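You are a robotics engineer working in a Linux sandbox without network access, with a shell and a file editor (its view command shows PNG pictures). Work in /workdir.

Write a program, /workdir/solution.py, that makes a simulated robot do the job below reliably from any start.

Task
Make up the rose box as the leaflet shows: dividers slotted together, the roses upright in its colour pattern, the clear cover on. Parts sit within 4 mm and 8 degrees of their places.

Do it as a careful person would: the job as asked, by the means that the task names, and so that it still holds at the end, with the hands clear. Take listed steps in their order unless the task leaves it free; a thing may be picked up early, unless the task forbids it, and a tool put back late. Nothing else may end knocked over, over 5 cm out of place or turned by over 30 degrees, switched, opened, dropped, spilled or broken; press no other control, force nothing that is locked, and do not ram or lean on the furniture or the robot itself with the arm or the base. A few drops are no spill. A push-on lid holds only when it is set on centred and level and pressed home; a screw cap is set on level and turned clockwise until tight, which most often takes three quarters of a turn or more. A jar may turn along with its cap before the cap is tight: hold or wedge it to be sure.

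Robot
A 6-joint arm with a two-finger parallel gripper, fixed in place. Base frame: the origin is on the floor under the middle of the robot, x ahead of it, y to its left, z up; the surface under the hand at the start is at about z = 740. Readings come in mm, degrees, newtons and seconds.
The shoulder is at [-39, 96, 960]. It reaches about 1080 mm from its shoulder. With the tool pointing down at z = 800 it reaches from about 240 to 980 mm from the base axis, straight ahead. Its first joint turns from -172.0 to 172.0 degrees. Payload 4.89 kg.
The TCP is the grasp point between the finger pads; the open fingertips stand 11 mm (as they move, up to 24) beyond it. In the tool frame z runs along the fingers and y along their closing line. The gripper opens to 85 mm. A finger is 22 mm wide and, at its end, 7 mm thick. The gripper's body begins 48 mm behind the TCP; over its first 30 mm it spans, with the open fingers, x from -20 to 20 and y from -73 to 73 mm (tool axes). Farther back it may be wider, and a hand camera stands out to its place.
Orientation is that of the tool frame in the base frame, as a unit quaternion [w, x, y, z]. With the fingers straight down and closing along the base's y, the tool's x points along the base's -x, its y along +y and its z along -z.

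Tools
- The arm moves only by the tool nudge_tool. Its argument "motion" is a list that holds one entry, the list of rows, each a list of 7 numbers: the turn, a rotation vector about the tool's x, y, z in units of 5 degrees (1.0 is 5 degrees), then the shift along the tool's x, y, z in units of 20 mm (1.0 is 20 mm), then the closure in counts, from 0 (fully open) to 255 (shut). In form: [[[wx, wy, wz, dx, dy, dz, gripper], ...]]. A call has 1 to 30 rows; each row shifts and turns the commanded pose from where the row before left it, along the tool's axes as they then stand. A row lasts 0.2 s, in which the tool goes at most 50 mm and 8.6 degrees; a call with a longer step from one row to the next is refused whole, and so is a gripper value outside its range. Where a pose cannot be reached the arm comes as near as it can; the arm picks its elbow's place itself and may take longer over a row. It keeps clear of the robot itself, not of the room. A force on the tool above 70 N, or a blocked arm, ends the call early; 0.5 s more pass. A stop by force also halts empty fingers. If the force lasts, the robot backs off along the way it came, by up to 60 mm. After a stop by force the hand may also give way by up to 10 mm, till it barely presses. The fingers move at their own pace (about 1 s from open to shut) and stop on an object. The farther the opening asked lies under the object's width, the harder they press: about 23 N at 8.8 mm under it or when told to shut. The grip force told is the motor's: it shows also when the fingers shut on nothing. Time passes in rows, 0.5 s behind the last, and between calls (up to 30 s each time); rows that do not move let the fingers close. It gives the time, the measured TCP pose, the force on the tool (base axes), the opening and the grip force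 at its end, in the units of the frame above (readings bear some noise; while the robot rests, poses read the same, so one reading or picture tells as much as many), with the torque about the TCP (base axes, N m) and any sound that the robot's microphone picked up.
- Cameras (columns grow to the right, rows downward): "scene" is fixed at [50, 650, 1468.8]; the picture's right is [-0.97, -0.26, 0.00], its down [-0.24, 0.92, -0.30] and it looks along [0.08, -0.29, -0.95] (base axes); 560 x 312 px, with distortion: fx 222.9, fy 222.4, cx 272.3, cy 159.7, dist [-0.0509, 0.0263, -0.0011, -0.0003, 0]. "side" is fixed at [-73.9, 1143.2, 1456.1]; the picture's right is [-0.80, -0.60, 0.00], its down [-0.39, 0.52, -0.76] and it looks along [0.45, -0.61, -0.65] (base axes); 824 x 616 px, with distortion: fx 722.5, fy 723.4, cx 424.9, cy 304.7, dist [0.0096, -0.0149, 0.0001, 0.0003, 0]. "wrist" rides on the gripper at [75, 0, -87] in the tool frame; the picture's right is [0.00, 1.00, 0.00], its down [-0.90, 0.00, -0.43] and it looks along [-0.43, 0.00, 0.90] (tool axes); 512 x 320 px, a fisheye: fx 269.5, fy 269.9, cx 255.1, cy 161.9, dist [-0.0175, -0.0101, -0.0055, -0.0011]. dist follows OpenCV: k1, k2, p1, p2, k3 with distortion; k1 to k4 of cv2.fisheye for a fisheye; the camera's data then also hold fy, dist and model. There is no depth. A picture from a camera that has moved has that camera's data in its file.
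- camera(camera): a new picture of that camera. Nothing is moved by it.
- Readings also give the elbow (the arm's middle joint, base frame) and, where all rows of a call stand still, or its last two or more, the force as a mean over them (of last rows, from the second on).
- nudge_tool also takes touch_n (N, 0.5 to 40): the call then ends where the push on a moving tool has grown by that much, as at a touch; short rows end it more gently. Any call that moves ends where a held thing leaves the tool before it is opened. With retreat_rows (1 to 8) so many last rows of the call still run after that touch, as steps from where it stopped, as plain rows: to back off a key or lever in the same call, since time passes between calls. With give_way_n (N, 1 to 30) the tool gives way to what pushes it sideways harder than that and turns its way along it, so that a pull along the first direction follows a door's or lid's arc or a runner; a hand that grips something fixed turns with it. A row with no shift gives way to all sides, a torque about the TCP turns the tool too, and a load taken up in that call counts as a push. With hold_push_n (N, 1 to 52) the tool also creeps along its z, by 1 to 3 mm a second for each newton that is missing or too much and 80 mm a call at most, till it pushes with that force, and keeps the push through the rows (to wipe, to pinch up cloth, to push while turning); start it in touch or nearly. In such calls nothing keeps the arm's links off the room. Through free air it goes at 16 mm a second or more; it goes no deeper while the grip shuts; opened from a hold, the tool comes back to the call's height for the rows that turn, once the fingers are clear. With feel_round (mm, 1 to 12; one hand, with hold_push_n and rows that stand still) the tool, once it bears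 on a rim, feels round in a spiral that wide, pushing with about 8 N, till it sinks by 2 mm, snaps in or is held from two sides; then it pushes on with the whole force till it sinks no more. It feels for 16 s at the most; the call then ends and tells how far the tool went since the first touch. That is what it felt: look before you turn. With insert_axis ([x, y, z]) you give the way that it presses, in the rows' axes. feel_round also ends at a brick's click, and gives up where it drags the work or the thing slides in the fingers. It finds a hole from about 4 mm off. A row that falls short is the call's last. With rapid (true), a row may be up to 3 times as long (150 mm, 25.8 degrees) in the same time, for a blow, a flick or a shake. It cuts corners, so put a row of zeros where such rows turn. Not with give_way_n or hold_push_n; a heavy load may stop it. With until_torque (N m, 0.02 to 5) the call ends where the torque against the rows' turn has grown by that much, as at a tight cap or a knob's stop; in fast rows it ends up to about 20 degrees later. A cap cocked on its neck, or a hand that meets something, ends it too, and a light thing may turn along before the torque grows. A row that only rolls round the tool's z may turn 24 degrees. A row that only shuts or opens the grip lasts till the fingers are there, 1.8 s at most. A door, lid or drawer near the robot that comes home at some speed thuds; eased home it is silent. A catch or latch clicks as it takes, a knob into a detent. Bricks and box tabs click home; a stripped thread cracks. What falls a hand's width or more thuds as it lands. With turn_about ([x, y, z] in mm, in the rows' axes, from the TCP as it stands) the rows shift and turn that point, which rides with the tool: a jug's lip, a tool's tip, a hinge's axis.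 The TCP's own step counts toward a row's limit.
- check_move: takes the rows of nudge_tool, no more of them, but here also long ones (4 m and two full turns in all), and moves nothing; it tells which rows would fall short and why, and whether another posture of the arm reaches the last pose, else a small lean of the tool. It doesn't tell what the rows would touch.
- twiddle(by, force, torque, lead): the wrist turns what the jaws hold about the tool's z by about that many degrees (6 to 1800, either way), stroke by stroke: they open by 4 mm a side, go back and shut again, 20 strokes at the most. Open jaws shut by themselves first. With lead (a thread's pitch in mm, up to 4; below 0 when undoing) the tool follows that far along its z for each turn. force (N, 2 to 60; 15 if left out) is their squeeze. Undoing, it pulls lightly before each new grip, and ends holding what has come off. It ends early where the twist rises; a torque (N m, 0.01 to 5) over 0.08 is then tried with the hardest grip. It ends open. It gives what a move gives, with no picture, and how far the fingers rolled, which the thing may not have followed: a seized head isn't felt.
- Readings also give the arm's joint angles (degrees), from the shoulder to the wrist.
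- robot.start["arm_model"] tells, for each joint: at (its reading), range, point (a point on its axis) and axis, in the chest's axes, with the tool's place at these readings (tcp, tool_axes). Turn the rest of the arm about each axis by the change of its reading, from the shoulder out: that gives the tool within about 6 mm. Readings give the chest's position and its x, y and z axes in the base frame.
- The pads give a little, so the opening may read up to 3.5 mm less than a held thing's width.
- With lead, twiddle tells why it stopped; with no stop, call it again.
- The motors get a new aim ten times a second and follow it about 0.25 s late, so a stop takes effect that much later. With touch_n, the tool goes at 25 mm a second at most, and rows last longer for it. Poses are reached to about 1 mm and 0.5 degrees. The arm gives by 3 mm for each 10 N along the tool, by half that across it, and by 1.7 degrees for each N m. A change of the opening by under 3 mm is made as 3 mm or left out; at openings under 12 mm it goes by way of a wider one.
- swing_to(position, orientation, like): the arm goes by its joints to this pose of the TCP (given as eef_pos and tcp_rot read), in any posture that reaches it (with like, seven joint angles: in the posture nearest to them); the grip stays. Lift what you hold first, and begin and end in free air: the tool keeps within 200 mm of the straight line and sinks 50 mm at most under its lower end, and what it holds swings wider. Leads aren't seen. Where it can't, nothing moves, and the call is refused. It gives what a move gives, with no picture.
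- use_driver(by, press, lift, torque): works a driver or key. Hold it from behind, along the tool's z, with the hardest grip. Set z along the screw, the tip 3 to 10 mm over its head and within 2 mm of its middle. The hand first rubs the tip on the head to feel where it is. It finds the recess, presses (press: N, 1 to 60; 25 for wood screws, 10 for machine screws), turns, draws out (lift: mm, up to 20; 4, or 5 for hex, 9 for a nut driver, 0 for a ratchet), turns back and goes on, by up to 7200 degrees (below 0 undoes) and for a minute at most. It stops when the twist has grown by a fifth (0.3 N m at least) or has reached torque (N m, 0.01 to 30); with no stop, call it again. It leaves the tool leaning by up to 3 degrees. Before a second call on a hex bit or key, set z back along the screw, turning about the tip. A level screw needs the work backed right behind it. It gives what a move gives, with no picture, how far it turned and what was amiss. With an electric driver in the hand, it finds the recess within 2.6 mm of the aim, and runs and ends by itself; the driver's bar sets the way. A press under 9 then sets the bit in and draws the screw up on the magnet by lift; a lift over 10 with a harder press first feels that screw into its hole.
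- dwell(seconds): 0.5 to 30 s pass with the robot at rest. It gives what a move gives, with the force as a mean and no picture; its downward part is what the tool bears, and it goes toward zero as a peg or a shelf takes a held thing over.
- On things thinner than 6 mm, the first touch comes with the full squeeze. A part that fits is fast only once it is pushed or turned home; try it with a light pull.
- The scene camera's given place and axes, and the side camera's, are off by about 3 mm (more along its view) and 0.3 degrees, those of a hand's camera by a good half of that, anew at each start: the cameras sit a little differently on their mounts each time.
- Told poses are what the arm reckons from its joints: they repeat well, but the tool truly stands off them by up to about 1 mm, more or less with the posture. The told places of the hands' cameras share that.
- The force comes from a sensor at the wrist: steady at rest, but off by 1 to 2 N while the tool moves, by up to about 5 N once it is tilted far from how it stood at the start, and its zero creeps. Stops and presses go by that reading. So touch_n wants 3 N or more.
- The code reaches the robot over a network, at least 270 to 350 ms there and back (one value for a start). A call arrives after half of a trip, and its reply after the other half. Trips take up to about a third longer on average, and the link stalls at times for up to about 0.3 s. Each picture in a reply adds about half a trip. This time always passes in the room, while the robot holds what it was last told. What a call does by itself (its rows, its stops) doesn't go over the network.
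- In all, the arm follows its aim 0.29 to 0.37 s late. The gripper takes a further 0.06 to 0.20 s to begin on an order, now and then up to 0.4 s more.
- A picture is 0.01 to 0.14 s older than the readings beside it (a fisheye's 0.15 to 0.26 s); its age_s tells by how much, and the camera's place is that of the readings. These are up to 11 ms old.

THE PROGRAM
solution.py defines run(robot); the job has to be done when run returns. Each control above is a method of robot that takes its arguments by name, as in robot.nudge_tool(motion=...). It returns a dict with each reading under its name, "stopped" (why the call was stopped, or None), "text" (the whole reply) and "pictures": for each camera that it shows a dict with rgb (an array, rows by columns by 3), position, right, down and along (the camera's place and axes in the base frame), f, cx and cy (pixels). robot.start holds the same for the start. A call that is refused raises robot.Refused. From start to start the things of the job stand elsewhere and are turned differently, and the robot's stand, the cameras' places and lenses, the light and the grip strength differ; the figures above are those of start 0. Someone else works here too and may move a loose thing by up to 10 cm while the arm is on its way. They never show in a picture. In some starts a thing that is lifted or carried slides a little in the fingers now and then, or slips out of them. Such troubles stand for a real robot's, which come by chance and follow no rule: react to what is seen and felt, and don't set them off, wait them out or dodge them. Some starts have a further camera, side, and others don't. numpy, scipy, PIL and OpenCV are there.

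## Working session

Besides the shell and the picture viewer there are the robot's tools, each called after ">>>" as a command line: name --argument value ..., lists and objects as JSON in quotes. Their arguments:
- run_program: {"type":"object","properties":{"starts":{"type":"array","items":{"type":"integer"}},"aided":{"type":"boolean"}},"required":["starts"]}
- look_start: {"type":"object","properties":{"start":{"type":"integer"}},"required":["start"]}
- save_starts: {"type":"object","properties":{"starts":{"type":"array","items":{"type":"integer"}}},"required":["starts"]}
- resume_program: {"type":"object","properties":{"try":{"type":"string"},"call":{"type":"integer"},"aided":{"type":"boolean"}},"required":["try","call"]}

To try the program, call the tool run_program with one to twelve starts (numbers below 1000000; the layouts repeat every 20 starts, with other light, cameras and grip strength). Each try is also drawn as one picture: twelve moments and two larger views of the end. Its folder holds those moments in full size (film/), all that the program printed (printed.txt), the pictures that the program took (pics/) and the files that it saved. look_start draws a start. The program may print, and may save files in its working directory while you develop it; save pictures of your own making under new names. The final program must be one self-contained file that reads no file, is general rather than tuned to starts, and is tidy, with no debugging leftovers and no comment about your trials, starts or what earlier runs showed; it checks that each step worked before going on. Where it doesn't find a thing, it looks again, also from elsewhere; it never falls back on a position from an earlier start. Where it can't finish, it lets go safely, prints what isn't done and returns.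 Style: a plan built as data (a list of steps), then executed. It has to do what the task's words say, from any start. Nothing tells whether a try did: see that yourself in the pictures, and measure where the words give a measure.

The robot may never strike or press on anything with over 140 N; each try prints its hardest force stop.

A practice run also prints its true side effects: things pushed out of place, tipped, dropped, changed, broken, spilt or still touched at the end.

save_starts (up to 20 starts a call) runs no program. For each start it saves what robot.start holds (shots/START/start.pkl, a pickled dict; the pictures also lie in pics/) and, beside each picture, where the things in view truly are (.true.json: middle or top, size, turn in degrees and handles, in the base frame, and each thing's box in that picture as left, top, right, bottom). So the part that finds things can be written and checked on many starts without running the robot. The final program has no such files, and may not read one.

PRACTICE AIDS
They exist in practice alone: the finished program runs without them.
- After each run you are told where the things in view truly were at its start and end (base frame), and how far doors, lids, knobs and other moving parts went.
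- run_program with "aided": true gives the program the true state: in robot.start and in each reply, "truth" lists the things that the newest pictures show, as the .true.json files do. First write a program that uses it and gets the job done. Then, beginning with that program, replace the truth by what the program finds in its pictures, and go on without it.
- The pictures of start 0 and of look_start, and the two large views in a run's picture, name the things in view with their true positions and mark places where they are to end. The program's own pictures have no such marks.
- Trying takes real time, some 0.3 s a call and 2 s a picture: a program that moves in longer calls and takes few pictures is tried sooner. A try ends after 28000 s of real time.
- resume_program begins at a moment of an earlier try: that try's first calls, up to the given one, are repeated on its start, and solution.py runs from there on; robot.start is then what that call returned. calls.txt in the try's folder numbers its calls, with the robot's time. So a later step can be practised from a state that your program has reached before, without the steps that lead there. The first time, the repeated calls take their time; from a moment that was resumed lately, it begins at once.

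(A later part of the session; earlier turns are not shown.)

```bash
cd /workdir && ls && wc -l src/*.py && cat src/1_core.py
```

```text
__pycache__
build.sh
exp.sh
exp_head.py
fitlab.py
geo.py
grips.py
lab.py
mont.py
moves.py
pics
runs
shots
show.sh
solution.py
src
src_v12
src_v21
start0
t1.py
t2.py
t20.py
t21.py
t22.py
t23.py
t24.py
t25.py
t26.py
t27.py
t28.py
t3.py
t30.py
t4.py
t5.py
t6.py
t7.py
t8.py
t9.py
v
  549 src/1_core.py
  330 src/2_see.py
  652 src/3_job.py
   38 src/4_exp.py
   37 src/9_dev.py
 1606 total
"""Make up the rose gift box: slot the dividers in, set the roses, put the cover on.

Lengths are in mm, angles in degrees, forces in N, all in the base frame.
"""
from collections import namedtuple
from functools import cache, cached_property

import cv2
import numpy as np
from scipy.ndimage import gaussian_filter1d
from scipy.optimize import least_squares
from scipy.spatial.transform import Rotation

# Heights of the work place.
TABLE = 740.0
MAT = TABLE + 9
FLOOR = MAT + 5                 # the inside of the box
RIM = MAT + 43
TRAVEL = 900.0                  # the TCP clears everything here, also with a part in the hand
COVER_TRAVEL = 925.0            # the held cover clears the roses
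SURVEY = 960.0

# Sizes of the parts.
PITCH = 58.0                    # of the cells
RIM_HALF = (117.0, 88.0)        # middle lines of the box's walls
WALL = 2.0
LONG, SHORT = 231.0, 173.0
DIVIDER_HEIGHT, DIVIDER_THICKNESS = 34.0, 3.0
SLOT_DEPTH = {LONG: 28.0, SHORT: 17.0}      # of the guides in the box, and of the notches
HEAD_HEIGHT, HEAD_RADIUS = 40.0, 21.5
CUP_HEIGHT, CUP_RADII, LYING_TILT = 25.0, (15.5, 18.5), 81.0
COVER_HALF, COVER_HEIGHT = (121.5, 92.5), 66.0
RIBBON, KNOT, BOW, BOW_HEIGHT = 12.0, 18.0, 74.0, 18.0
LEDGE = MAT + 6                 # the cover stands on this

# The hand.
WIDEST = 85.0
NEAREST, SPARE = 235.0, 4.0     # the least distance from the first joint, the least reach to spare
CAMERA = np.array([75.0, 0.0, -87.0])
UP = np.array([0.0, 0.0, 1.0])


class Setback(Exception):
    """An attempt failed in a way that a new attempt may mend."""


# ---------------------------------------------------------------- geometry

def wrap(angle, period=360.0):
    return (angle + period / 2) % period - period / 2


def direction(angle):
    return np.array([np.cos(np.radians(angle)), np.sin(np.radians(angle)), 0.0])


def bearing(vector):
    return float(np.degrees(np.arctan2(vector[1], vector[0])))


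def turn(axis, angle):
    return Rotation.from_rotvec(np.radians(angle) * np.asarray(axis, float)).as_matrix()


def attitude(heading, lean=0.0):
    """Tool axes with the camera looking along `heading` and the fingers leaning that way."""
    return turn(UP, heading) @ turn([0, 1, 0], -lean) @ np.diag([-1.0, 1.0, -1.0])


def apart(a, b):
    return float(np.hypot(a[0] - b[0], a[1] - b[1]))


class Place(namedtuple("Place", "x y yaw")):
    """Where a thing stands on the table."""

    def at(self, along=0.0, across=0.0, z=0.0):
        return (np.array([self.x, self.y, z]) + along * direction(self.yaw)
                + across * direction(self.yaw + 90))

    def shifted(self, along=0.0, across=0.0, by=0.0):
        return Place(*self.at(along, across)[:2], self.yaw + by)

    def facing(self, heading):
        """The same place of a thing with two like ends, with its yaw nearest to `heading`."""
        return Place(self.x, self.y, heading + wrap(self.yaw - heading, 180))

    def local(self, points):
        offset = np.asarray(points, float)[..., :2] - [self.x, self.y]
        return offset @ np.array([direction(self.yaw)[:2], direction(self.yaw + 90)[:2]]).T

    def pose(self, z=0.0):
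        return Pose(self.at(z=z), turn(UP, self.yaw))


class Pose(namedtuple("Pose", "position axes")):
    """A pose of the tool or of a part."""

    def at(self, points):
        return self.position + np.asarray(points, float) @ self.axes.T

    def moved(self, shift):
        return Pose(self.position + shift, self.axes)

    def at_height(self, z):
        return Pose(np.array([*self.position[:2], z]), self.axes)

    def turned(self, axis, angle, about):
        rotation = turn(axis, angle)
        return Pose(about + rotation @ (self.position - about), rotation @ self.axes)

    def towards(self, other, part):
        rotation = Rotation.from_matrix(self.axes.T @ other.axes).as_rotvec()
        return Pose(self.position + part * (other.position - self.position),
                    self.axes @ Rotation.from_rotvec(part * rotation).as_matrix())

    def varied(self, values):
        """The pose shifted along and turned about its own axes, by three values each."""
        return Pose(self.at(values[:3]), self.axes @ Rotation.from_rotvec(np.radians(values[3:])).as_matrix())

    def along_with(self, start, goal):
        """Where this pose gets when another, to which it is fixed, goes from `start` to `goal`."""
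        rotation = goal.axes @ start.axes.T
        return Pose(goal.position + rotation @ (self.position - start.position), rotation @ self.axes)

    @property
    def heading(self):
        return bearing(self.axes[:, 1]) - 90

    @property
    def place(self):
        return Place(*self.position[:2], bearing(self.axes[:, 0]))


def camera_pose(point, heading, lean=0.0):
    """The pose with the camera straight above `point` and the TCP at its height."""
    axes = attitude(heading, lean)
    return Pose(point - (axes @ CAMERA) * [1, 1, 0], axes)


def tip_length(opening):
    """How far the fingertips stand beyond the TCP."""
    return np.sqrt(57.5 ** 2 - (opening / 2 - 5.7) ** 2) - 33.0


def hand_blocks(opening):
    """The hand as blocks in the tool frame, each given by its x, y and z ranges."""
    tip, half = tip_length(opening), opening / 2
    blocks = [((-20, 20), (-73, 73), (-95, -48)), ((-58, 40), (-40, 40), (-200, -80)),
              ((62, 88), (-14, 14), (-110, -81)), ((88, 99), (-14, 14), (-115, -95))]
    for side in (-1, 1):
        blocks += [((-11, 11), (side * half, side * (half + 8)), (tip - 38, tip)),
                   ((-14, 14), (side * half, side * (half + 17)), (tip - 46, tip - 32)),
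                   ((-20, 20), (side * (half + 2), side * (half + 33)), (-60, tip - 42))]
    return blocks


def block_points(block, spacing):
    ranges = [np.linspace(a, b, int(np.ceil(abs(b - a) / spacing)) + 1) for a, b in block]
    return np.stack(np.meshgrid(*ranges), -1).reshape(-1, 3)


class Obstacle(namedtuple("Obstacle", "place half radius top")):
    """An upright prism: a rectangle of the given half sizes, grown by `radius`."""

    def distance(self, points):
        outside = np.maximum(np.abs(self.place.local(points)) - self.half, 0)
        return np.maximum(np.linalg.norm(outside, axis=-1) - self.radius, points[..., 2] - self.top)


@cache
def hand_points(*openings):
    return np.concatenate([block_points(block, 8) for opening in openings for block in hand_blocks(opening)])


def clearances(pose, openings, obstacles):
    """The least distance from the hand, at any of the openings, to each obstacle."""
    points = pose.position + hand_points(*openings) @ pose.axes.T
    points = points[points[:, 2] < MAT + COVER_HEIGHT + 30]
    return np.array([obstacle.distance(points).min(initial=99.0) for obstacle in obstacles])


# ---------------------------------------------------------------- the arm

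class Arm:
    """Moves the tool along straight lines and keeps track of the commanded pose."""

    def __init__(self, robot, still_holds):
        self.robot, self.still_holds = robot, still_holds
        self.reading = robot.start
        self.aim = self.pose
        self.opening = WIDEST
        model = robot.start["arm_model"]
        points, axes = np.array(model["point"]), np.array(model["axis"])
        lateral = axes[1]
        self.base = np.array(robot.start["chest position"]) + points[0]
        self.stretch = sum(np.linalg.norm(np.cross(points[b] - points[a], lateral))
                           for a, b in ((1, 3), (3, 4)))
        self.side_offset = (points[6] - points[0]) @ lateral
        self.wrist_length = abs((points[6] - points[4]) @ axes[5])
        self.hand_length = (np.array(model["tcp"]) - points[5]) @ axes[6]

    @property
    def pose(self):
        w, x, y, z = self.reading["tcp_rot"]
        return Pose(np.array(self.reading["eef_pos"], float), Rotation.from_quat([x, y, z, w]).as_matrix())

    @property
    def force(self):
        return np.array(self.reading["contact_force"], float)

    @property
    def width(self):
        return self.reading["gripper_width"]

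    @property
    def grip(self):
        return self.reading["finger_force"]

    def outward(self, point):
        return bearing(np.asarray(point)[:2] - self.base[:2])

    def posture(self, pose):
        """The reach that is to spare at a pose, and the angle of the last joint there."""
        along = pose.axes[:, 2]
        wrist = pose.position - self.hand_length * along - self.base
        radius = max(np.hypot(*wrist[:2]), self.side_offset)
        lateral = direction(bearing(wrist) - np.degrees(np.arcsin(self.side_offset / radius)) + 90)
        link = np.cross(along, lateral)
        link /= np.linalg.norm(link)
        spare = self.stretch - np.linalg.norm(np.cross(wrist - self.wrist_length * link, lateral))
        return spare, np.degrees(np.arctan2(link @ pose.axes[:, 1], -link @ pose.axes[:, 0]))

    def reaches(self, *poses):
        for pose in poses:
            spare, roll = self.posture(pose)
            if spare < SPARE or abs(roll) > 155 or apart(pose.position, self.base) < NEAREST:
                return False
        return True

    def easier(self, point, yaw):
        """Of the two headings along a line, the one that points away from the robot."""
        outward = self.outward(point)
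        return outward + wrap(yaw - outward, 180)

    def within_reach(self, pose):
        """The pose, drawn in or pushed out just so far that the arm can take it."""
        outward = direction(self.outward(pose.position))
        pose = pose.moved(outward * max(0.0, NEAREST - apart(pose.position, self.base)))
        while self.posture(pose)[0] < SPARE:
            pose = pose.moved(-2 * outward)
        return pose

    def _send(self, rows, **limits):
        motion = [[*map(float, step), round(255 * (1 - opening / WIDEST))] for *step, opening in rows]
        try:
            self.reading = self.robot.nudge_tool(motion=[motion], **limits)
        except self.robot.Refused as refusal:
            raise Setback(str(refusal)) from refusal
        if self.reading["stopped"]:
            self.aim = self.pose
        return self.reading["stopped"]

    def _path(self, start, goal, stride):
        """Poses on the straight way to the goal, turning the way that the last joint allows."""
        spin = wrap(goal.heading - start.heading)
        if abs(self.posture(start)[1] - spin - self.posture(goal)[1]) > 180:
            spin -= 360 * np.sign(spin)
        tilt = Rotation.from_matrix(start.axes.T @ turn(UP, -spin) @ goal.axes).as_rotvec()
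        shift = goal.position - start.position
        angle = abs(spin) + np.degrees(np.linalg.norm(tilt))
        count = int(np.ceil(max(np.linalg.norm(shift) / stride, angle / 8, 1)))
        between = [Pose(start.position + shift * part,
                        turn(UP, spin * part) @ start.axes @ Rotation.from_rotvec(tilt * part).as_matrix())
                   for part in np.arange(1, count) / count]
        return [*map(self.within_reach, between), goal]

    def _follow(self, poses, touch):
        """Run through the poses, and tell whether a touch ended that."""
        alarms = 0
        while poses:
            batch = poses[:30]
            rows = [[*np.degrees(Rotation.from_matrix(a.axes.T @ b.axes).as_rotvec()) / 5,
                     *a.axes.T @ (b.position - a.position) / 20, self.opening] for a, b in zip([self.aim, *batch], batch)]
            stopped = self._send(rows, **({"touch_n": touch} if touch else {}))
            if not stopped:
                self.aim, poses = batch[-1], poses[30:]
            elif touch and "as much as was asked" in stopped:
                return True
            elif "left the tool" in stopped and alarms < 3 and self.still_holds():
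                alarms += 1
                poses = poses[np.argmin([np.linalg.norm(pose.at(100 * np.eye(3)) - self.aim.at(100 * np.eye(3)))
                                         for pose in batch]):]
            else:
                raise Setback(stopped.split(";")[0])
        return False

    def move(self, goal, stride=36.0, touch=None, via=()):
        """Go to a pose in straight lines. With `touch`, stop at that force and tell whether it was met."""
        for corners in (via, ()):
            poses = []
            for start, end in zip([self.aim, *corners], [*corners, goal]):
                poses += poses[-1:] + self._path(start, end, stride)
            if self._follow(poses, touch):
                return True
            miss = np.linalg.norm(self.pose.position - goal.position)
            if miss < 3 and np.linalg.norm(self.force) < 3.5:
                self.aim = self.aim.towards(self.pose, 0.45)
            if miss < 3 or touch:
                return False
            self.aim = self.pose
            if miss > 30:
                break
        raise Setback("the arm doesn't get to its pose")

    def rise(self, z, stride=36.0):
        if self.aim.position[2] < z - 1:
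            self.move(self.within_reach(self.aim.at_height(z)), stride)

    def travel(self, goal, z=TRAVEL, stride=36.0):
        """Go to a pose by way of a height at which nothing is in the way."""
        self.move(goal, stride, via=[self.within_reach(pose.at_height(z))
                                     for pose in (self.aim, goal) if pose.position[2] < z - 1])

    def set_opening(self, opening):
        self.opening = float(opening)
        self._send([[0, 0, 0, 0, 0, 0, self.opening]])

    def settle(self):
        """Wait until the fingers have come to rest on a soft thing."""
        for _ in range(4):
            if not self._send([[0, 0, 0, 0, 0, 0, self.opening]] * 6):
                return


# ---------------------------------------------------------------- pictures

class View:
    """A picture with its camera. `mount` corrects the camera's shift and turn in its own axes."""

    def __init__(self, picture, mount=np.zeros(6), pose=None, opening=WIDEST, tint=1.0):
        self.pose, self.opening = pose, opening
        self.rgb = np.float32(np.asarray(picture["rgb"]) / tint)
        u, _, vt = np.linalg.svd(np.array([picture[k] for k in ("right", "down", "along")], float))
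        self.told = np.array(picture["position"], float), u @ vt
        self.focal = np.array([picture["f"], picture.get("fy", picture["f"])])
        self.centre = np.array([picture["cx"], picture["cy"]])
        self.fisheye = picture.get("model") == "fisheye"
        self.dist = np.array(picture.get("dist", np.zeros(5)), float)
        self.remount(mount)

    def remount(self, mount):
        position, axes = self.told
        self.position = position + mount[:3] @ axes
        self.axes = Rotation.from_rotvec(np.radians(mount[3:])).as_matrix() @ axes

    def project(self, points):
        """Pixels of points; those behind or far beside the camera come to lie off the picture."""
        q = (np.asarray(points, float) - self.position) @ self.axes.T
        radius = np.hypot(q[..., 0], q[..., 1]) + 1e-9
        angle = np.arctan2(radius, q[..., 2])
        seen = angle < 1.12
        angle, k = np.minimum(angle, 1.12), self.dist
        if self.fisheye:
            bent = angle * np.polyval([*k[::-1], 1], angle ** 2)
            flat = q[..., :2] * (bent / radius)[..., None]
        else:
            x, y = np.moveaxis(q[..., :2] * (np.tan(angle) / radius)[..., None], -1, 0)
            r2 = x * x + y * y
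            gain = np.polyval([k[4], k[1], k[0], 1], r2)
            flat = np.stack([x * gain + 2 * k[2] * x * y + k[3] * (r2 + 2 * x * x),
                             y * gain + k[2] * (r2 + 2 * y * y) + 2 * k[3] * x * y], -1)
        return np.where(seen[..., None], flat * self.focal + self.centre, -1000.0)

    def sights(self, pixels):
        """Unit rays of a fisheye's pixels, in the camera's axes."""
        flat = (np.asarray(pixels, float) - self.centre) / self.focal
        bent = np.linalg.norm(flat, axis=-1) + 1e-9
        angle = bent
        for _ in range(8):
            angle = bent / np.polyval([*self.dist[::-1], 1], angle ** 2)
        return np.concatenate([flat * (np.sin(angle) / bent)[..., None], np.cos(angle)[..., None]], -1)

    def on_level(self, pixels, z):
        rays = self.sights(pixels) @ self.axes
        return self.position + rays * ((z - self.position[2]) / rays[..., 2])[..., None]

    def sample(self, image, points):
        return sample(image, self.project(points))

    @cached_property
    def clear(self):
        """1 where the picture shows the room, 0 where the hand may hide it."""
        mask = np.ones(self.rgb.shape[:2], np.float32)
        if self.pose is not None:
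            for block in hand_blocks(self.opening)[4:]:
                pixels = self.project(self.pose.position + block_points(block, 20) @ self.pose.axes.T)
                hull = cv2.convexHull(pixels[pixels[:, 0] > -999].astype(np.int32))
                cv2.fillConvexPoly(mask, hull, 0)
        return cv2.erode(mask, np.ones((7, 7)))


def sample(image, pixels):
    """The image's values at any array of pixels; zero off the picture."""
    pixels = np.asarray(pixels, np.float32)
    flat = pixels.reshape(-1, 2)
    rows = np.pad(flat, ((0, -len(flat) % 512), (0, 0))).reshape(-1, 512, 2)
    values = cv2.remap(np.asarray(image, np.float32), rows[..., 0], rows[..., 1], cv2.INTER_LINEAR)
    return values.reshape(-1, *image.shape[2:])[:len(flat)].reshape(pixels.shape[:-1] + image.shape[2:])


def blurred(image, sigma):
    return cv2.GaussianBlur(np.asarray(image, np.float32), (0, 0), sigma)


class Grid:
    """A level square of sample points, for views from above."""

    def __init__(self, centre, half, cell):
        self.cell = cell
        steps = np.arange(-half, half + cell / 2, cell)
        self.xy = np.stack(np.meshgrid(centre[0] + steps, centre[1] + steps), -1)

    def at(self, z):
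        return np.dstack([self.xy, np.full(self.xy.shape[:2], z)])

    def stencil(self, half, yaw):
        """Coordinates along and across `yaw` on a small square of cells."""
        steps = np.arange(-int(half / self.cell), int(half / self.cell) + 1) * self.cell
        return np.moveaxis(Place(0, 0, yaw).local(np.stack(np.meshgrid(steps, steps), -1)), -1, 0)

    def best_match(self, image, half, shape, yaws):
        """The place where the mean of an image under `shape(along, across)` is greatest."""
        best = (-np.inf, None)
        for yaw in yaws:
            kernel = shape(*self.stencil(half, yaw)).astype(np.float32)
            score = cv2.filter2D(image, -1, kernel / kernel[kernel > 0].sum(), borderType=cv2.BORDER_CONSTANT)
            best = max(best, (float(score.max()), Place(*self.xy.reshape(-1, 2)[score.argmax()], yaw)),
                       key=lambda match: match[0])
        return best


Band = namedtuple("Band", "start end normal", defaults=[UP])


def trace_band(view, image, band, width, leeway):
    """Pixels on the middle line of a bright band that runs about where `band` says."""
    length = np.linalg.norm(band.end - band.start)
    along = (band.end - band.start) / length
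    points = np.linspace(band.start, band.end, max(2, int(length / 4)))
    pixels = view.project(points)
    tangents, sides = (view.project(points + step) - pixels for step in (along, np.cross(band.normal, along)))
    found = []
    for pixel, tangent, side in zip(pixels, tangents, sides):
        if not 0 < np.linalg.norm(tangent) < 20:
            continue
        tangent = tangent / np.linalg.norm(tangent)
        normal = np.array([-tangent[1], tangent[0]])
        scale = min(abs(side @ normal), 20)
        half, reach = max(width * scale / 2, 1.1), max(leeway * max(scale, 1.0), 1.5)
        offsets = np.arange(-(reach + half + 2), reach + half + 2, 0.25)
        patch = pixel + offsets[None, :, None] * normal + np.arange(-2, 3)[:, None, None] * tangent
        inside = ((patch > 0) & (patch < np.array(image.shape[::-1]) - 1)).all((0, 2))
        profile = sample(image, patch).mean(0)
        slope = gaussian_filter1d(profile, 2.4, order=1) * 4 * (gaussian_filter1d(inside * 1.0, 2.4) > 0.99)
        middles = np.arange(-reach, reach, 0.05)
        rising, falling = np.interp(middles - half, offsets, slope), -np.interp(middles + half, offsets, slope)
        strength = np.sqrt(np.maximum(rising, 0) * np.maximum(falling, 0))
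        best = strength.argmax()
        if 0 < best < len(middles) - 1 and strength[best] > 0.03 * (np.interp(middles[best], offsets, profile) + 20):
            found.append(pixel + middles[best] * normal)
    return np.reshape(found, (-1, 2))


def fit_bands(views, images, lines, guess, width, leeways, spread, before=None):
    """Fit the parameters of `lines(parameters)` to the bands that the views show.

    `spread` tells how far each parameter may stray from the guess, and `before` is called
    with the parameters ahead of each use of the views. Gives the parameters and the number
    of points that bear out each line.
    """
    guess = parameters = np.array(guess, float)

    def misses(values):
        if before:
            before(values)
        segments, errors = lines(values), []
        for view, index, sights in traces:
            normal = np.cross(segments[index].start - view.position, segments[index].end - view.position)
            errors.append(view.focal[0] * sights @ view.axes @ normal / np.linalg.norm(normal))
        return errors

    for leeway in leeways:
        traces = [(view, index, view.sights(trace_band(view, image, segment, width, leeway)))
                  for view, image in zip(views, images) for index, segment in enumerate(lines(parameters))]
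        for scale in (leeway, 0.4):
            parameters = least_squares(lambda values: np.concatenate([*misses(values), 0.4 * (values - guess) / spread]),
                                       parameters, loss="cauchy", f_scale=scale).x
        errors = misses(parameters)
    support = np.zeros(len(lines(parameters)), int)
    for (_, index, _), error in zip(traces, errors):
        support[index] += np.sum(np.abs(error) < max(1.0, width / 5))
    return parameters, support


def patches(block, spacing):
    """The middles of small patches on the faces of a block, and their areas as vectors along the normals."""
    sizes = np.array([high - low for low, high in block], float)
    counts = np.maximum(np.round(sizes / spacing), 1).astype(int)
    middles = [low + (np.arange(count) + 0.5) * size / count for (low, _), size, count in zip(block, sizes, counts)]
    found = []
    for axis in range(3):
        area = np.prod(np.delete(sizes / counts, axis)) * np.eye(3)[axis]
        ranges = [np.unique(block[axis]) if index == axis else middles[index] for index in range(3)]
        points = np.stack(np.meshgrid(*ranges), -1).reshape(-1, 3)
        if area.any():
            found.append(np.stack([points, np.tile(area / len(ranges[axis]), (len(points), 1))], 1))
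    return np.concatenate(found)


def agreement(views, votes, shape, positions, axes):
    """For each pose of a shape, the votes that its outline collects in the views, and the pixels that it covers."""
    points, areas = (np.einsum("nij,pj->npi", axes, shape[:, index]) for index in range(2))
    points, collected, covered = points + positions[:, None], 0.0, 0.0
    for view, vote in zip(views, votes):
        rays = points - view.position
        pixels = view.focal[0] ** 2 * np.abs(np.sum(rays * areas, -1)) / np.linalg.norm(rays, axis=-1) ** 3
        found = view.sample(vote, points)
        collected, covered = collected + np.sum(pixels * found, 1), covered + np.sum(pixels * np.abs(found), 1)
    return collected, covered


def match_shape(views, votes, shape, guess, spread, rounds=14):
    """The pose near a guess at which a shape collects the most votes, with those votes and their share.

    The votes are pictures with 1 where the shape may be, -1 where it is not and 0 where nothing is known.
    """
    generator = np.random.default_rng(0)
    mean, covariance = np.zeros(6), np.diag(np.square(spread, dtype=float))
    for _ in range(rounds):
        tries = generator.multivariate_normal(mean, covariance, 400)
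        collected, _ = agreement(views, votes, shape, guess.at(tries[:, :3]),
                                 guess.axes @ Rotation.from_rotvec(np.radians(tries[:, 3:])).as_matrix())
        best = tries[np.argsort(-collected)[:30]]
        covariance = 0.25 * covariance + 0.75 * (best - mean).T @ (best - mean) / len(best)
        mean = best.mean(0)
    pose = guess.varied(mean)
    collected, covered = agreement(views, votes, shape, pose.position[None], pose.axes[None])
    return pose, collected[0], collected[0] / (covered[0] + 1)
```

```bash
cd /workdir && cat src/2_see.py
```

```text
# ---------------------------------------------------------------- colours

def channels(view, sigma=0.8):
    return np.moveaxis(blurred(view.rgb, sigma) + 4, -1, 0)


def is_blue(view):
    r, g, b = channels(view)
    return (b > 1.4 * r) & (b > 1.1 * g) & (b > 30)


def is_mat(view):
    r, g, b = channels(view, 1.2)
    return (g > 1.22 * r) & (g > 1.04 * b) & (b > 0.6 * g)


def is_cream(view):
    r, g, b = channels(view)
    mat = is_mat(view)
    return (r > 1.05 * b) & (r > g) & (r < 1.3 * g) & (b > 0.62 * g) & (g > 1.45 * np.median(g[mat] if mat.any() else g))


def is_grey(view):
    r, g, b = channels(view, 1.2)
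    return (np.abs(r / g - 0.97) < 0.11) & (np.abs(b / g - 1.02) < 0.09) & (g > 35)


def is_cup(view):
    r, g, b = channels(view)
    return (g > 1.4 * r) & (g > 2 * b)


def is_petal(view, colour):
    """White petals, or else red and pink ones alike."""
    r, g, b = channels(view)
    if colour == "white":
        return (r > 1.07 * b + 2) & (r > 0.98 * g) & (r < 1.3 * g + 3) & (b > 0.58 * g) & (g > 25)
    return (r > 1.5 * g) & (r > 1.15 * b) & (b > 0.9 * g - 3) & (r > 18)


def is_ground(view):
    return is_mat(view) | is_grey(view) | is_blue(view)


def is_yellow(view):
    r, g, b = channels(view)
    return (g > 1.75 * b) & (r > g) & (r < 1.5 * g) & (g > 60)


def measure_tint(views):
    """The colour cast of the hand's camera, from the grey table top."""
    grey = np.median(np.concatenate([view.rgb[is_grey(view)] for view in views]), 0)
    return grey / grey.mean()


def yellowness(view):
    r, g, b = np.moveaxis(view.rgb, -1, 0)
    return np.maximum(np.minimum(r, 1.25 * g) - b - 10, 0)


# ---------------------------------------------------------------- the box

def rim_lines(box):
    a, b = RIM_HALF
    return ([Band(box.at(6 - a, s * b, RIM), box.at(a - 6, s * b, RIM)) for s in (-1, 1)]
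            + [Band(box.at(s * a, 6 - b, RIM), box.at(s * a, b - 6, RIM)) for s in (-1, 1)])


def spot_box(views, centre):
    """Roughly where blue patches of the box's size lie within green, the likeliest first."""
    grid, found = Grid(centre, 1100, 6), []
    for view in views:
        points = grid.at((MAT + RIM) / 2)
        blue = cv2.morphologyEx(np.uint8(view.sample(is_blue(view), points) > 0.5), cv2.MORPH_OPEN, np.ones((3, 3)))
        green = view.sample(is_mat(view), points)
        count, labels, stats, _ = cv2.connectedComponentsWithStats(blue)
        for label in range(1, count):
            share = stats[label, cv2.CC_STAT_AREA] * grid.cell ** 2 / (4 * RIM_HALF[0] * RIM_HALF[1])
            if 0.2 < share < 2.5:
                patch = np.uint8(labels == label)
                ring = cv2.dilate(patch, np.ones((13, 13))) > patch
                found.append((green[ring].mean() * min(share, 1), grid.xy[patch > 0].mean(0)))
    return [point for score, point in sorted(found, key=lambda entry: -entry[0]) if score > 0.04]


def search_box(view, centre):
    """The box's place from its bright rim, anywhere near a point."""
    grid = Grid(centre, 300, 2.0)
    light = view.rgb.mean(2)
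    ridge = cv2.morphologyEx(blurred(light, 0.6), cv2.MORPH_TOPHAT, np.ones((5, 5))) / (light + 20)
    ridge = np.minimum(ridge, 0.15) * is_blue(view)
    ridge = blurred(view.sample(ridge, grid.at(RIM)), 1.2)

    def outline(along, across):
        return np.abs(np.maximum(np.abs(along) - RIM_HALF[0], np.abs(across) - RIM_HALF[1])) < 1.5

    return grid.best_match(ridge, 150, outline, np.arange(0, 180, 2.0))[1]


def fit_box(view, guess, walls=3):
    """The box's place near a guess, or None where the view doesn't show so many walls there."""
    values, support = fit_bands([view], [view.rgb.mean(2)], lambda v: rim_lines(Place(*v)), guess, WALL,
                                (5, 2, 1.2), [20, 20, 10])
    if min(support[:2].max(), support[2:].max()) >= 4 * walls and np.sum(support >= 8) >= walls:
        return Place(*values)
    return None


def fit_mount(views, guess):
    """The box's place together with the error of the hand's camera on its mount, or None."""
    def remount(values):
        for view in views:
            view.remount(values[3:])

    values, support = fit_bands(views, [view.rgb.mean(2) for view in views], lambda v: rim_lines(Place(*v[:3])),
                                [*guess, *np.zeros(6)], WALL, (6, 2.5, 1.2), [30, 30, 10, 2, 2, 2, 0.1, 0.1, 0.1], remount)
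    return (Place(*values[:3]), values[3:]) if np.sort(support)[1] >= 12 * len(views) else None


# ---------------------------------------------------------------- the dividers

Blob = namedtuple("Blob", "place length width")


def spot_dividers(view):
    """Long, cream patches on the mat: single upright dividers, or several that hide each other."""
    grid, found = Grid(view.position, 400, 1.0), []
    points = grid.at(MAT + DIVIDER_HEIGHT)
    along, across = grid.stencil(6, view.pose.heading)
    cream = np.uint8(view.sample(is_cream(view) * view.clear, points) > 0.5)
    cream = cv2.morphologyEx(cream, cv2.MORPH_CLOSE, np.uint8((np.abs(across) < 0.75) & (np.abs(along) < 6.1)))
    green = view.sample(is_mat(view), points)
    count, labels, stats, _ = cv2.connectedComponentsWithStats(cream)
    for label in np.flatnonzero(stats[1:, cv2.CC_STAT_AREA] > 200) + 1:
        patch = np.uint8(labels == label)
        (x, y), sizes, yaw = cv2.minAreaRect(np.float32(grid.xy[patch > 0]))
        ring = cv2.dilate(patch, np.ones((61, 61))) > patch
        if 90 < max(sizes) < LONG + 40 and min(sizes) < 160 and green[ring].mean() > 0.08:
            found.append(Blob(Place(x, y, yaw if sizes[0] > sizes[1] else yaw + 90), max(sizes), min(sizes)))
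    return found


def fit_top_edge(view, guess, top, reach, leeway):
    """The line of a divider's top edge over the stretch `reach`; its place along it is kept."""
    def lines(values):
        place = guess.shifted(0, *values)
        return [Band(place.at(reach[0], 0, top), place.at(reach[1], 0, top))]

    values, support = fit_bands([view], [view.rgb[..., 0]], lines, [0, 0], DIVIDER_THICKNESS, (leeway, 1.5), [20, 10])
    return guess.shifted(0, *values) if support[0] >= 0.5 * (reach[1] - reach[0]) / 4 else None


def edge_profile(view, place, top, steps):
    """The brightness along a divider's top edge, as a share of the usual."""
    points = place.at(0, 0, top) + steps[:, None, None] * direction(place.yaw) \
        + np.array([-0.5, 0, 0.5])[:, None] * direction(place.yaw + 90)
    seen = view.sample(np.ones(view.rgb.shape[:2]), points).min(1) > 0.99
    profile = view.sample(view.rgb[..., 0], points).mean(1)
    return profile / max(np.percentile(profile, 80), 1), seen


def fit_near_end(view, place, length, top, leeway):
    """The divider's place from the end that points against its yaw, or None."""
    steps = np.arange(-leeway - 4, leeway + 12, 0.1) - length / 2
    profile, seen = edge_profile(view, place, top, steps)
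    slope = gaussian_filter1d(profile, 5, order=1) * 10 * (gaussian_filter1d(seen * 1.0, 5) > 0.99)
    strong = np.flatnonzero(slope > max(0.7 * slope.max(), 0.08))
    if not len(strong):
        return None
    last = strong[strong > strong[-1] - 15]
    return place.shifted(steps[last[slope[last].argmax()]] + length / 2)


# ---------------------------------------------------------------- the roses

Rose = namedtuple("Rose", "colour head axis")


def across_sight(view, point):
    """Two unit vectors that span the plane across the line of sight to a point."""
    sight = (point - view.position) / np.linalg.norm(point - view.position)
    first = np.cross(sight, view.axes[1])
    return np.array([first, np.cross(sight, first)]) / np.linalg.norm(first)


def fit_head(view, colour, point):
    """The middle of the head seen about `point`, at the height of that point, or None."""
    petals, height = blurred(is_petal(view, colour), 0.7), point[2]
    angles, radii = np.radians(np.arange(0, 360, 6)), np.arange(0, 34, 0.25)
    spokes = np.stack([np.cos(angles), np.sin(angles)], -1)
    for _ in range(4):
        plane = across_sight(view, point)
        points = point + radii[None, :, None] * (spokes @ plane)[:, None]
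        inside = gaussian_filter1d(view.sample(petals, points), 4, axis=1) > 0.5
        ends = np.cumsum(np.where(inside, 1.0, -2.0), 1).argmax(1)
        seen = view.sample(view.clear, points)[np.arange(len(ends)), np.minimum(ends + 6, len(radii) - 1)] > 0.9
        edge = (spokes * radii[ends, None])[seen & (ends > 8) & (ends < len(radii) - 6)]
        if len(edge) < 30:
            return None
        fit = least_squares(lambda v: np.linalg.norm(edge - v[:2], axis=1) - v[2], [0, 0, HEAD_RADIUS],
                            loss="cauchy", f_scale=1.5)
        sight = point + fit.x[:2] @ plane - view.position
        point = view.position + sight * (height - view.position[2]) / sight[2]
    return point if np.sum(np.abs(fit.fun) < 3) >= 36 and 14 < fit.x[2] < 29 else None


def fit_in_cell(view, colour, middle):
    """The middle of the head of the rose that stands in the cell about `middle`, or None."""
    grid = Grid(middle, 34, 0.5)
    petals = view.sample(is_petal(view, colour), grid.at(middle[2] + 3))
    disc = np.float32(np.hypot(*grid.stencil(HEAD_RADIUS, 0)) < HEAD_RADIUS)
    share = cv2.filter2D(petals, -1, disc / disc.sum(), borderType=cv2.BORDER_CONSTANT)
    return np.array([*grid.xy[share > share.max() - 0.004].mean(0), middle[2]]) if share.max() > 0.94 else None


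def shows_head(view, colour, point):
    """Whether a head of this colour fills the view about a point."""
    disc = np.array([radius * direction(angle)[:2] for radius in (4, 9, 13) for angle in range(0, 360, 15)])
    return view.sample(is_petal(view, colour), point + disc @ across_sight(view, point)).mean() > 0.8


def spot_roses(view):
    """The roses that a view shows steeply from above, taken to stand upright on the mat."""
    grid, found = Grid(view.position, 260, 2.0), []
    points = grid.at(MAT + HEAD_HEIGHT)
    steep = np.linalg.norm(grid.xy - view.position[:2], axis=-1) < view.position[2] - MAT - HEAD_HEIGHT
    radius = np.hypot(*grid.stencil(34, 0))

    def mean(image, inner, outer):
        kernel = np.float32((radius >= inner) & (radius <= outer))
        return cv2.filter2D(view.sample(image, points), -1, kernel / kernel.sum())

    framed = mean(is_ground(view) | is_cup(view), 24, 33) > 0.25 * mean(view.clear, 24, 33)
    red, green, blue = (mean(view.rgb[..., index], 0, 11) for index in range(3))
    pale = green + blue > 0.22 * red
    for colour in ("white", "red"):
        petals = is_petal(view, colour) * view.clear
        merit = mean(petals, 0, 21) - mean(petals, 25, 31)
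        peaks = (merit == cv2.dilate(merit, np.uint8(radius < 25))) & (merit > 0.25) & (mean(petals, 0, 9) > 0.85)
        for peak in zip(*np.nonzero(peaks & steep & framed)):
            head = fit_head(view, colour, points[peak])
            if head is not None and all(apart(head, other.head) > 15 for other in found):
                found.append(Rose("pink" if colour == "red" and pale[peak] else colour, head, UP))
    return found


def cross_sights(views, points):
    """The point nearest to the lines of sight to the given points, and how far it misses them."""
    sights = [(point - view.position) / np.linalg.norm(point - view.position) for view, point in zip(views, points)]
    normals = [np.eye(3) - np.outer(sight, sight) for sight in sights]
    point = np.linalg.solve(sum(normals), sum(normal @ view.position for normal, view in zip(normals, views)))
    return point, max(np.linalg.norm(normal @ (point - view.position)) for normal, view in zip(normals, views))


def fit_axis(views, head):
    """The way from a rose's foot to its head, from where its green cup shows."""
    steps = np.arange(-50, 51.0)
    flat = np.stack(np.meshgrid(steps, steps), -1)
    beside_head = np.linalg.norm(flat, axis=-1) > HEAD_RADIUS + 1
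    ring = np.array([direction(angle) for angle in range(0, 360, 30)])
    cup = np.concatenate([ring * radius + (z - HEAD_HEIGHT) * UP for radius, z in zip(CUP_RADII, (0, CUP_HEIGHT))])
    planes = [across_sight(view, head) for view in views]
    votes = [view.sample((1.0 * is_cup(view) - is_ground(view)) * view.clear, head + flat @ plane) * beside_head
             for view, plane in zip(views, planes)]

    def merit(rotation):
        total = 0.0
        for view, plane, vote in zip(views, planes, votes):
            sight, points = head - view.position, head + cup @ rotation.T - view.position
            outline = (points * (sight @ sight / (points @ sight))[:, None]) @ plane.T
            mask = np.zeros(vote.shape, np.uint8)
            cv2.fillConvexPoly(mask, cv2.convexHull(np.int32(np.round(outline + 50))), 1)
            total += vote[mask > 0].sum()
        return total

    lying = head[2] < MAT + HEAD_RADIUS + 4
    tilts = [LYING_TILT] if lying else range(18, 100, 9)
    tilted = max((turn(direction(azimuth), tilt) for tilt in tilts for azimuth in range(0, 360, 5)), key=merit)
    return tilted @ UP if lying or merit(tilted) > max(merit(np.eye(3)), 0) + 150 else UP


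# ---------------------------------------------------------------- the cover

@cache
def ribbon_shape():
    """The yellow parts of the cover, from the middle of its top."""
    (a, b), half, down = COVER_HALF, RIBBON / 2, (-COVER_HEIGHT, 0)
    blocks = [((-BOW / 2, BOW / 2), (-KNOT / 2, KNOT / 2), (0, BOW_HEIGHT))]
    for s in (-1, 1):
        blocks += [(sorted((s * BOW / 2, s * a)), (-half, half), (0, 0)), ((s * a, s * a), (-half, half), down),
                   ((-half, half), sorted((s * KNOT / 2, s * b)), (0, 0)), ((-half, half), (s * b, s * b), down)]
    return np.concatenate([patches(block, 6) for block in blocks])


def ribbon_bands(cover):
    """The ribbon's four arms on the top, then its four ends on the walls."""
    x, y, z = cover.axes.T
    arms = [(s * x, BOW / 2, COVER_HALF[0]) for s in (-1, 1)] + [(s * y, KNOT / 2, COVER_HALF[1]) for s in (-1, 1)]
    return ([Band(cover.position + way * (inner + 10), cover.position + way * (outer - 6), z) for way, inner, outer in arms]
            + [Band(cover.position + way * outer - 8 * z, cover.position + way * outer - (COVER_HEIGHT - 8) * z, way)
               for way, _, outer in arms])


def search_cover(views, centre, half):
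    """The cover's place from the cross of its ribbon, or None."""
    grid = Grid(centre, half, 3.0)
    points = grid.at(MAT + COVER_HEIGHT)
    yellow = np.max([view.sample(is_yellow(view) * view.clear, points) for view in views], 0)

    def cross(along, across):
        off_arms = [np.abs(side) + 99 * (np.abs(length) > limit)
                    for length, side, limit in ((along, across, COVER_HALF[0]), (across, along, COVER_HALF[1]))]
        off = np.minimum(*off_arms)
        bow = (np.abs(along) < BOW / 2) & (np.abs(across) < KNOT / 2 + 2)
        return np.where(bow | (off < RIBBON / 2), 1.0, -0.5 * ((off > 20) & (off < 30)))

    score, place = grid.best_match(yellow, 130, cross, np.arange(0, 180, 3.0))
    return place if score > 0.3 else None


def fit_cover(views, guess, spread):
    """The pose of the middle of the cover's top, up to about `spread` from a guess, or None."""
    votes = [blurred((2.0 * is_yellow(view) - 1) * view.clear, 1.5) for view in views]
    rough, _, share = match_shape(views, votes, ribbon_shape(), guess, spread)
    values, support = fit_bands(views, [yellowness(view) for view in views], lambda v: ribbon_bands(rough.varied(v)),
                                np.zeros(6), RIBBON, (3, 2), [3, 3, 3, 2, 2, 2])
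    note("   cover fit", share, values, support)
    return rough.varied(values) if share > 0.3 and min(support[:2].sum(), support[2:4].sum()) >= 6 else None
```

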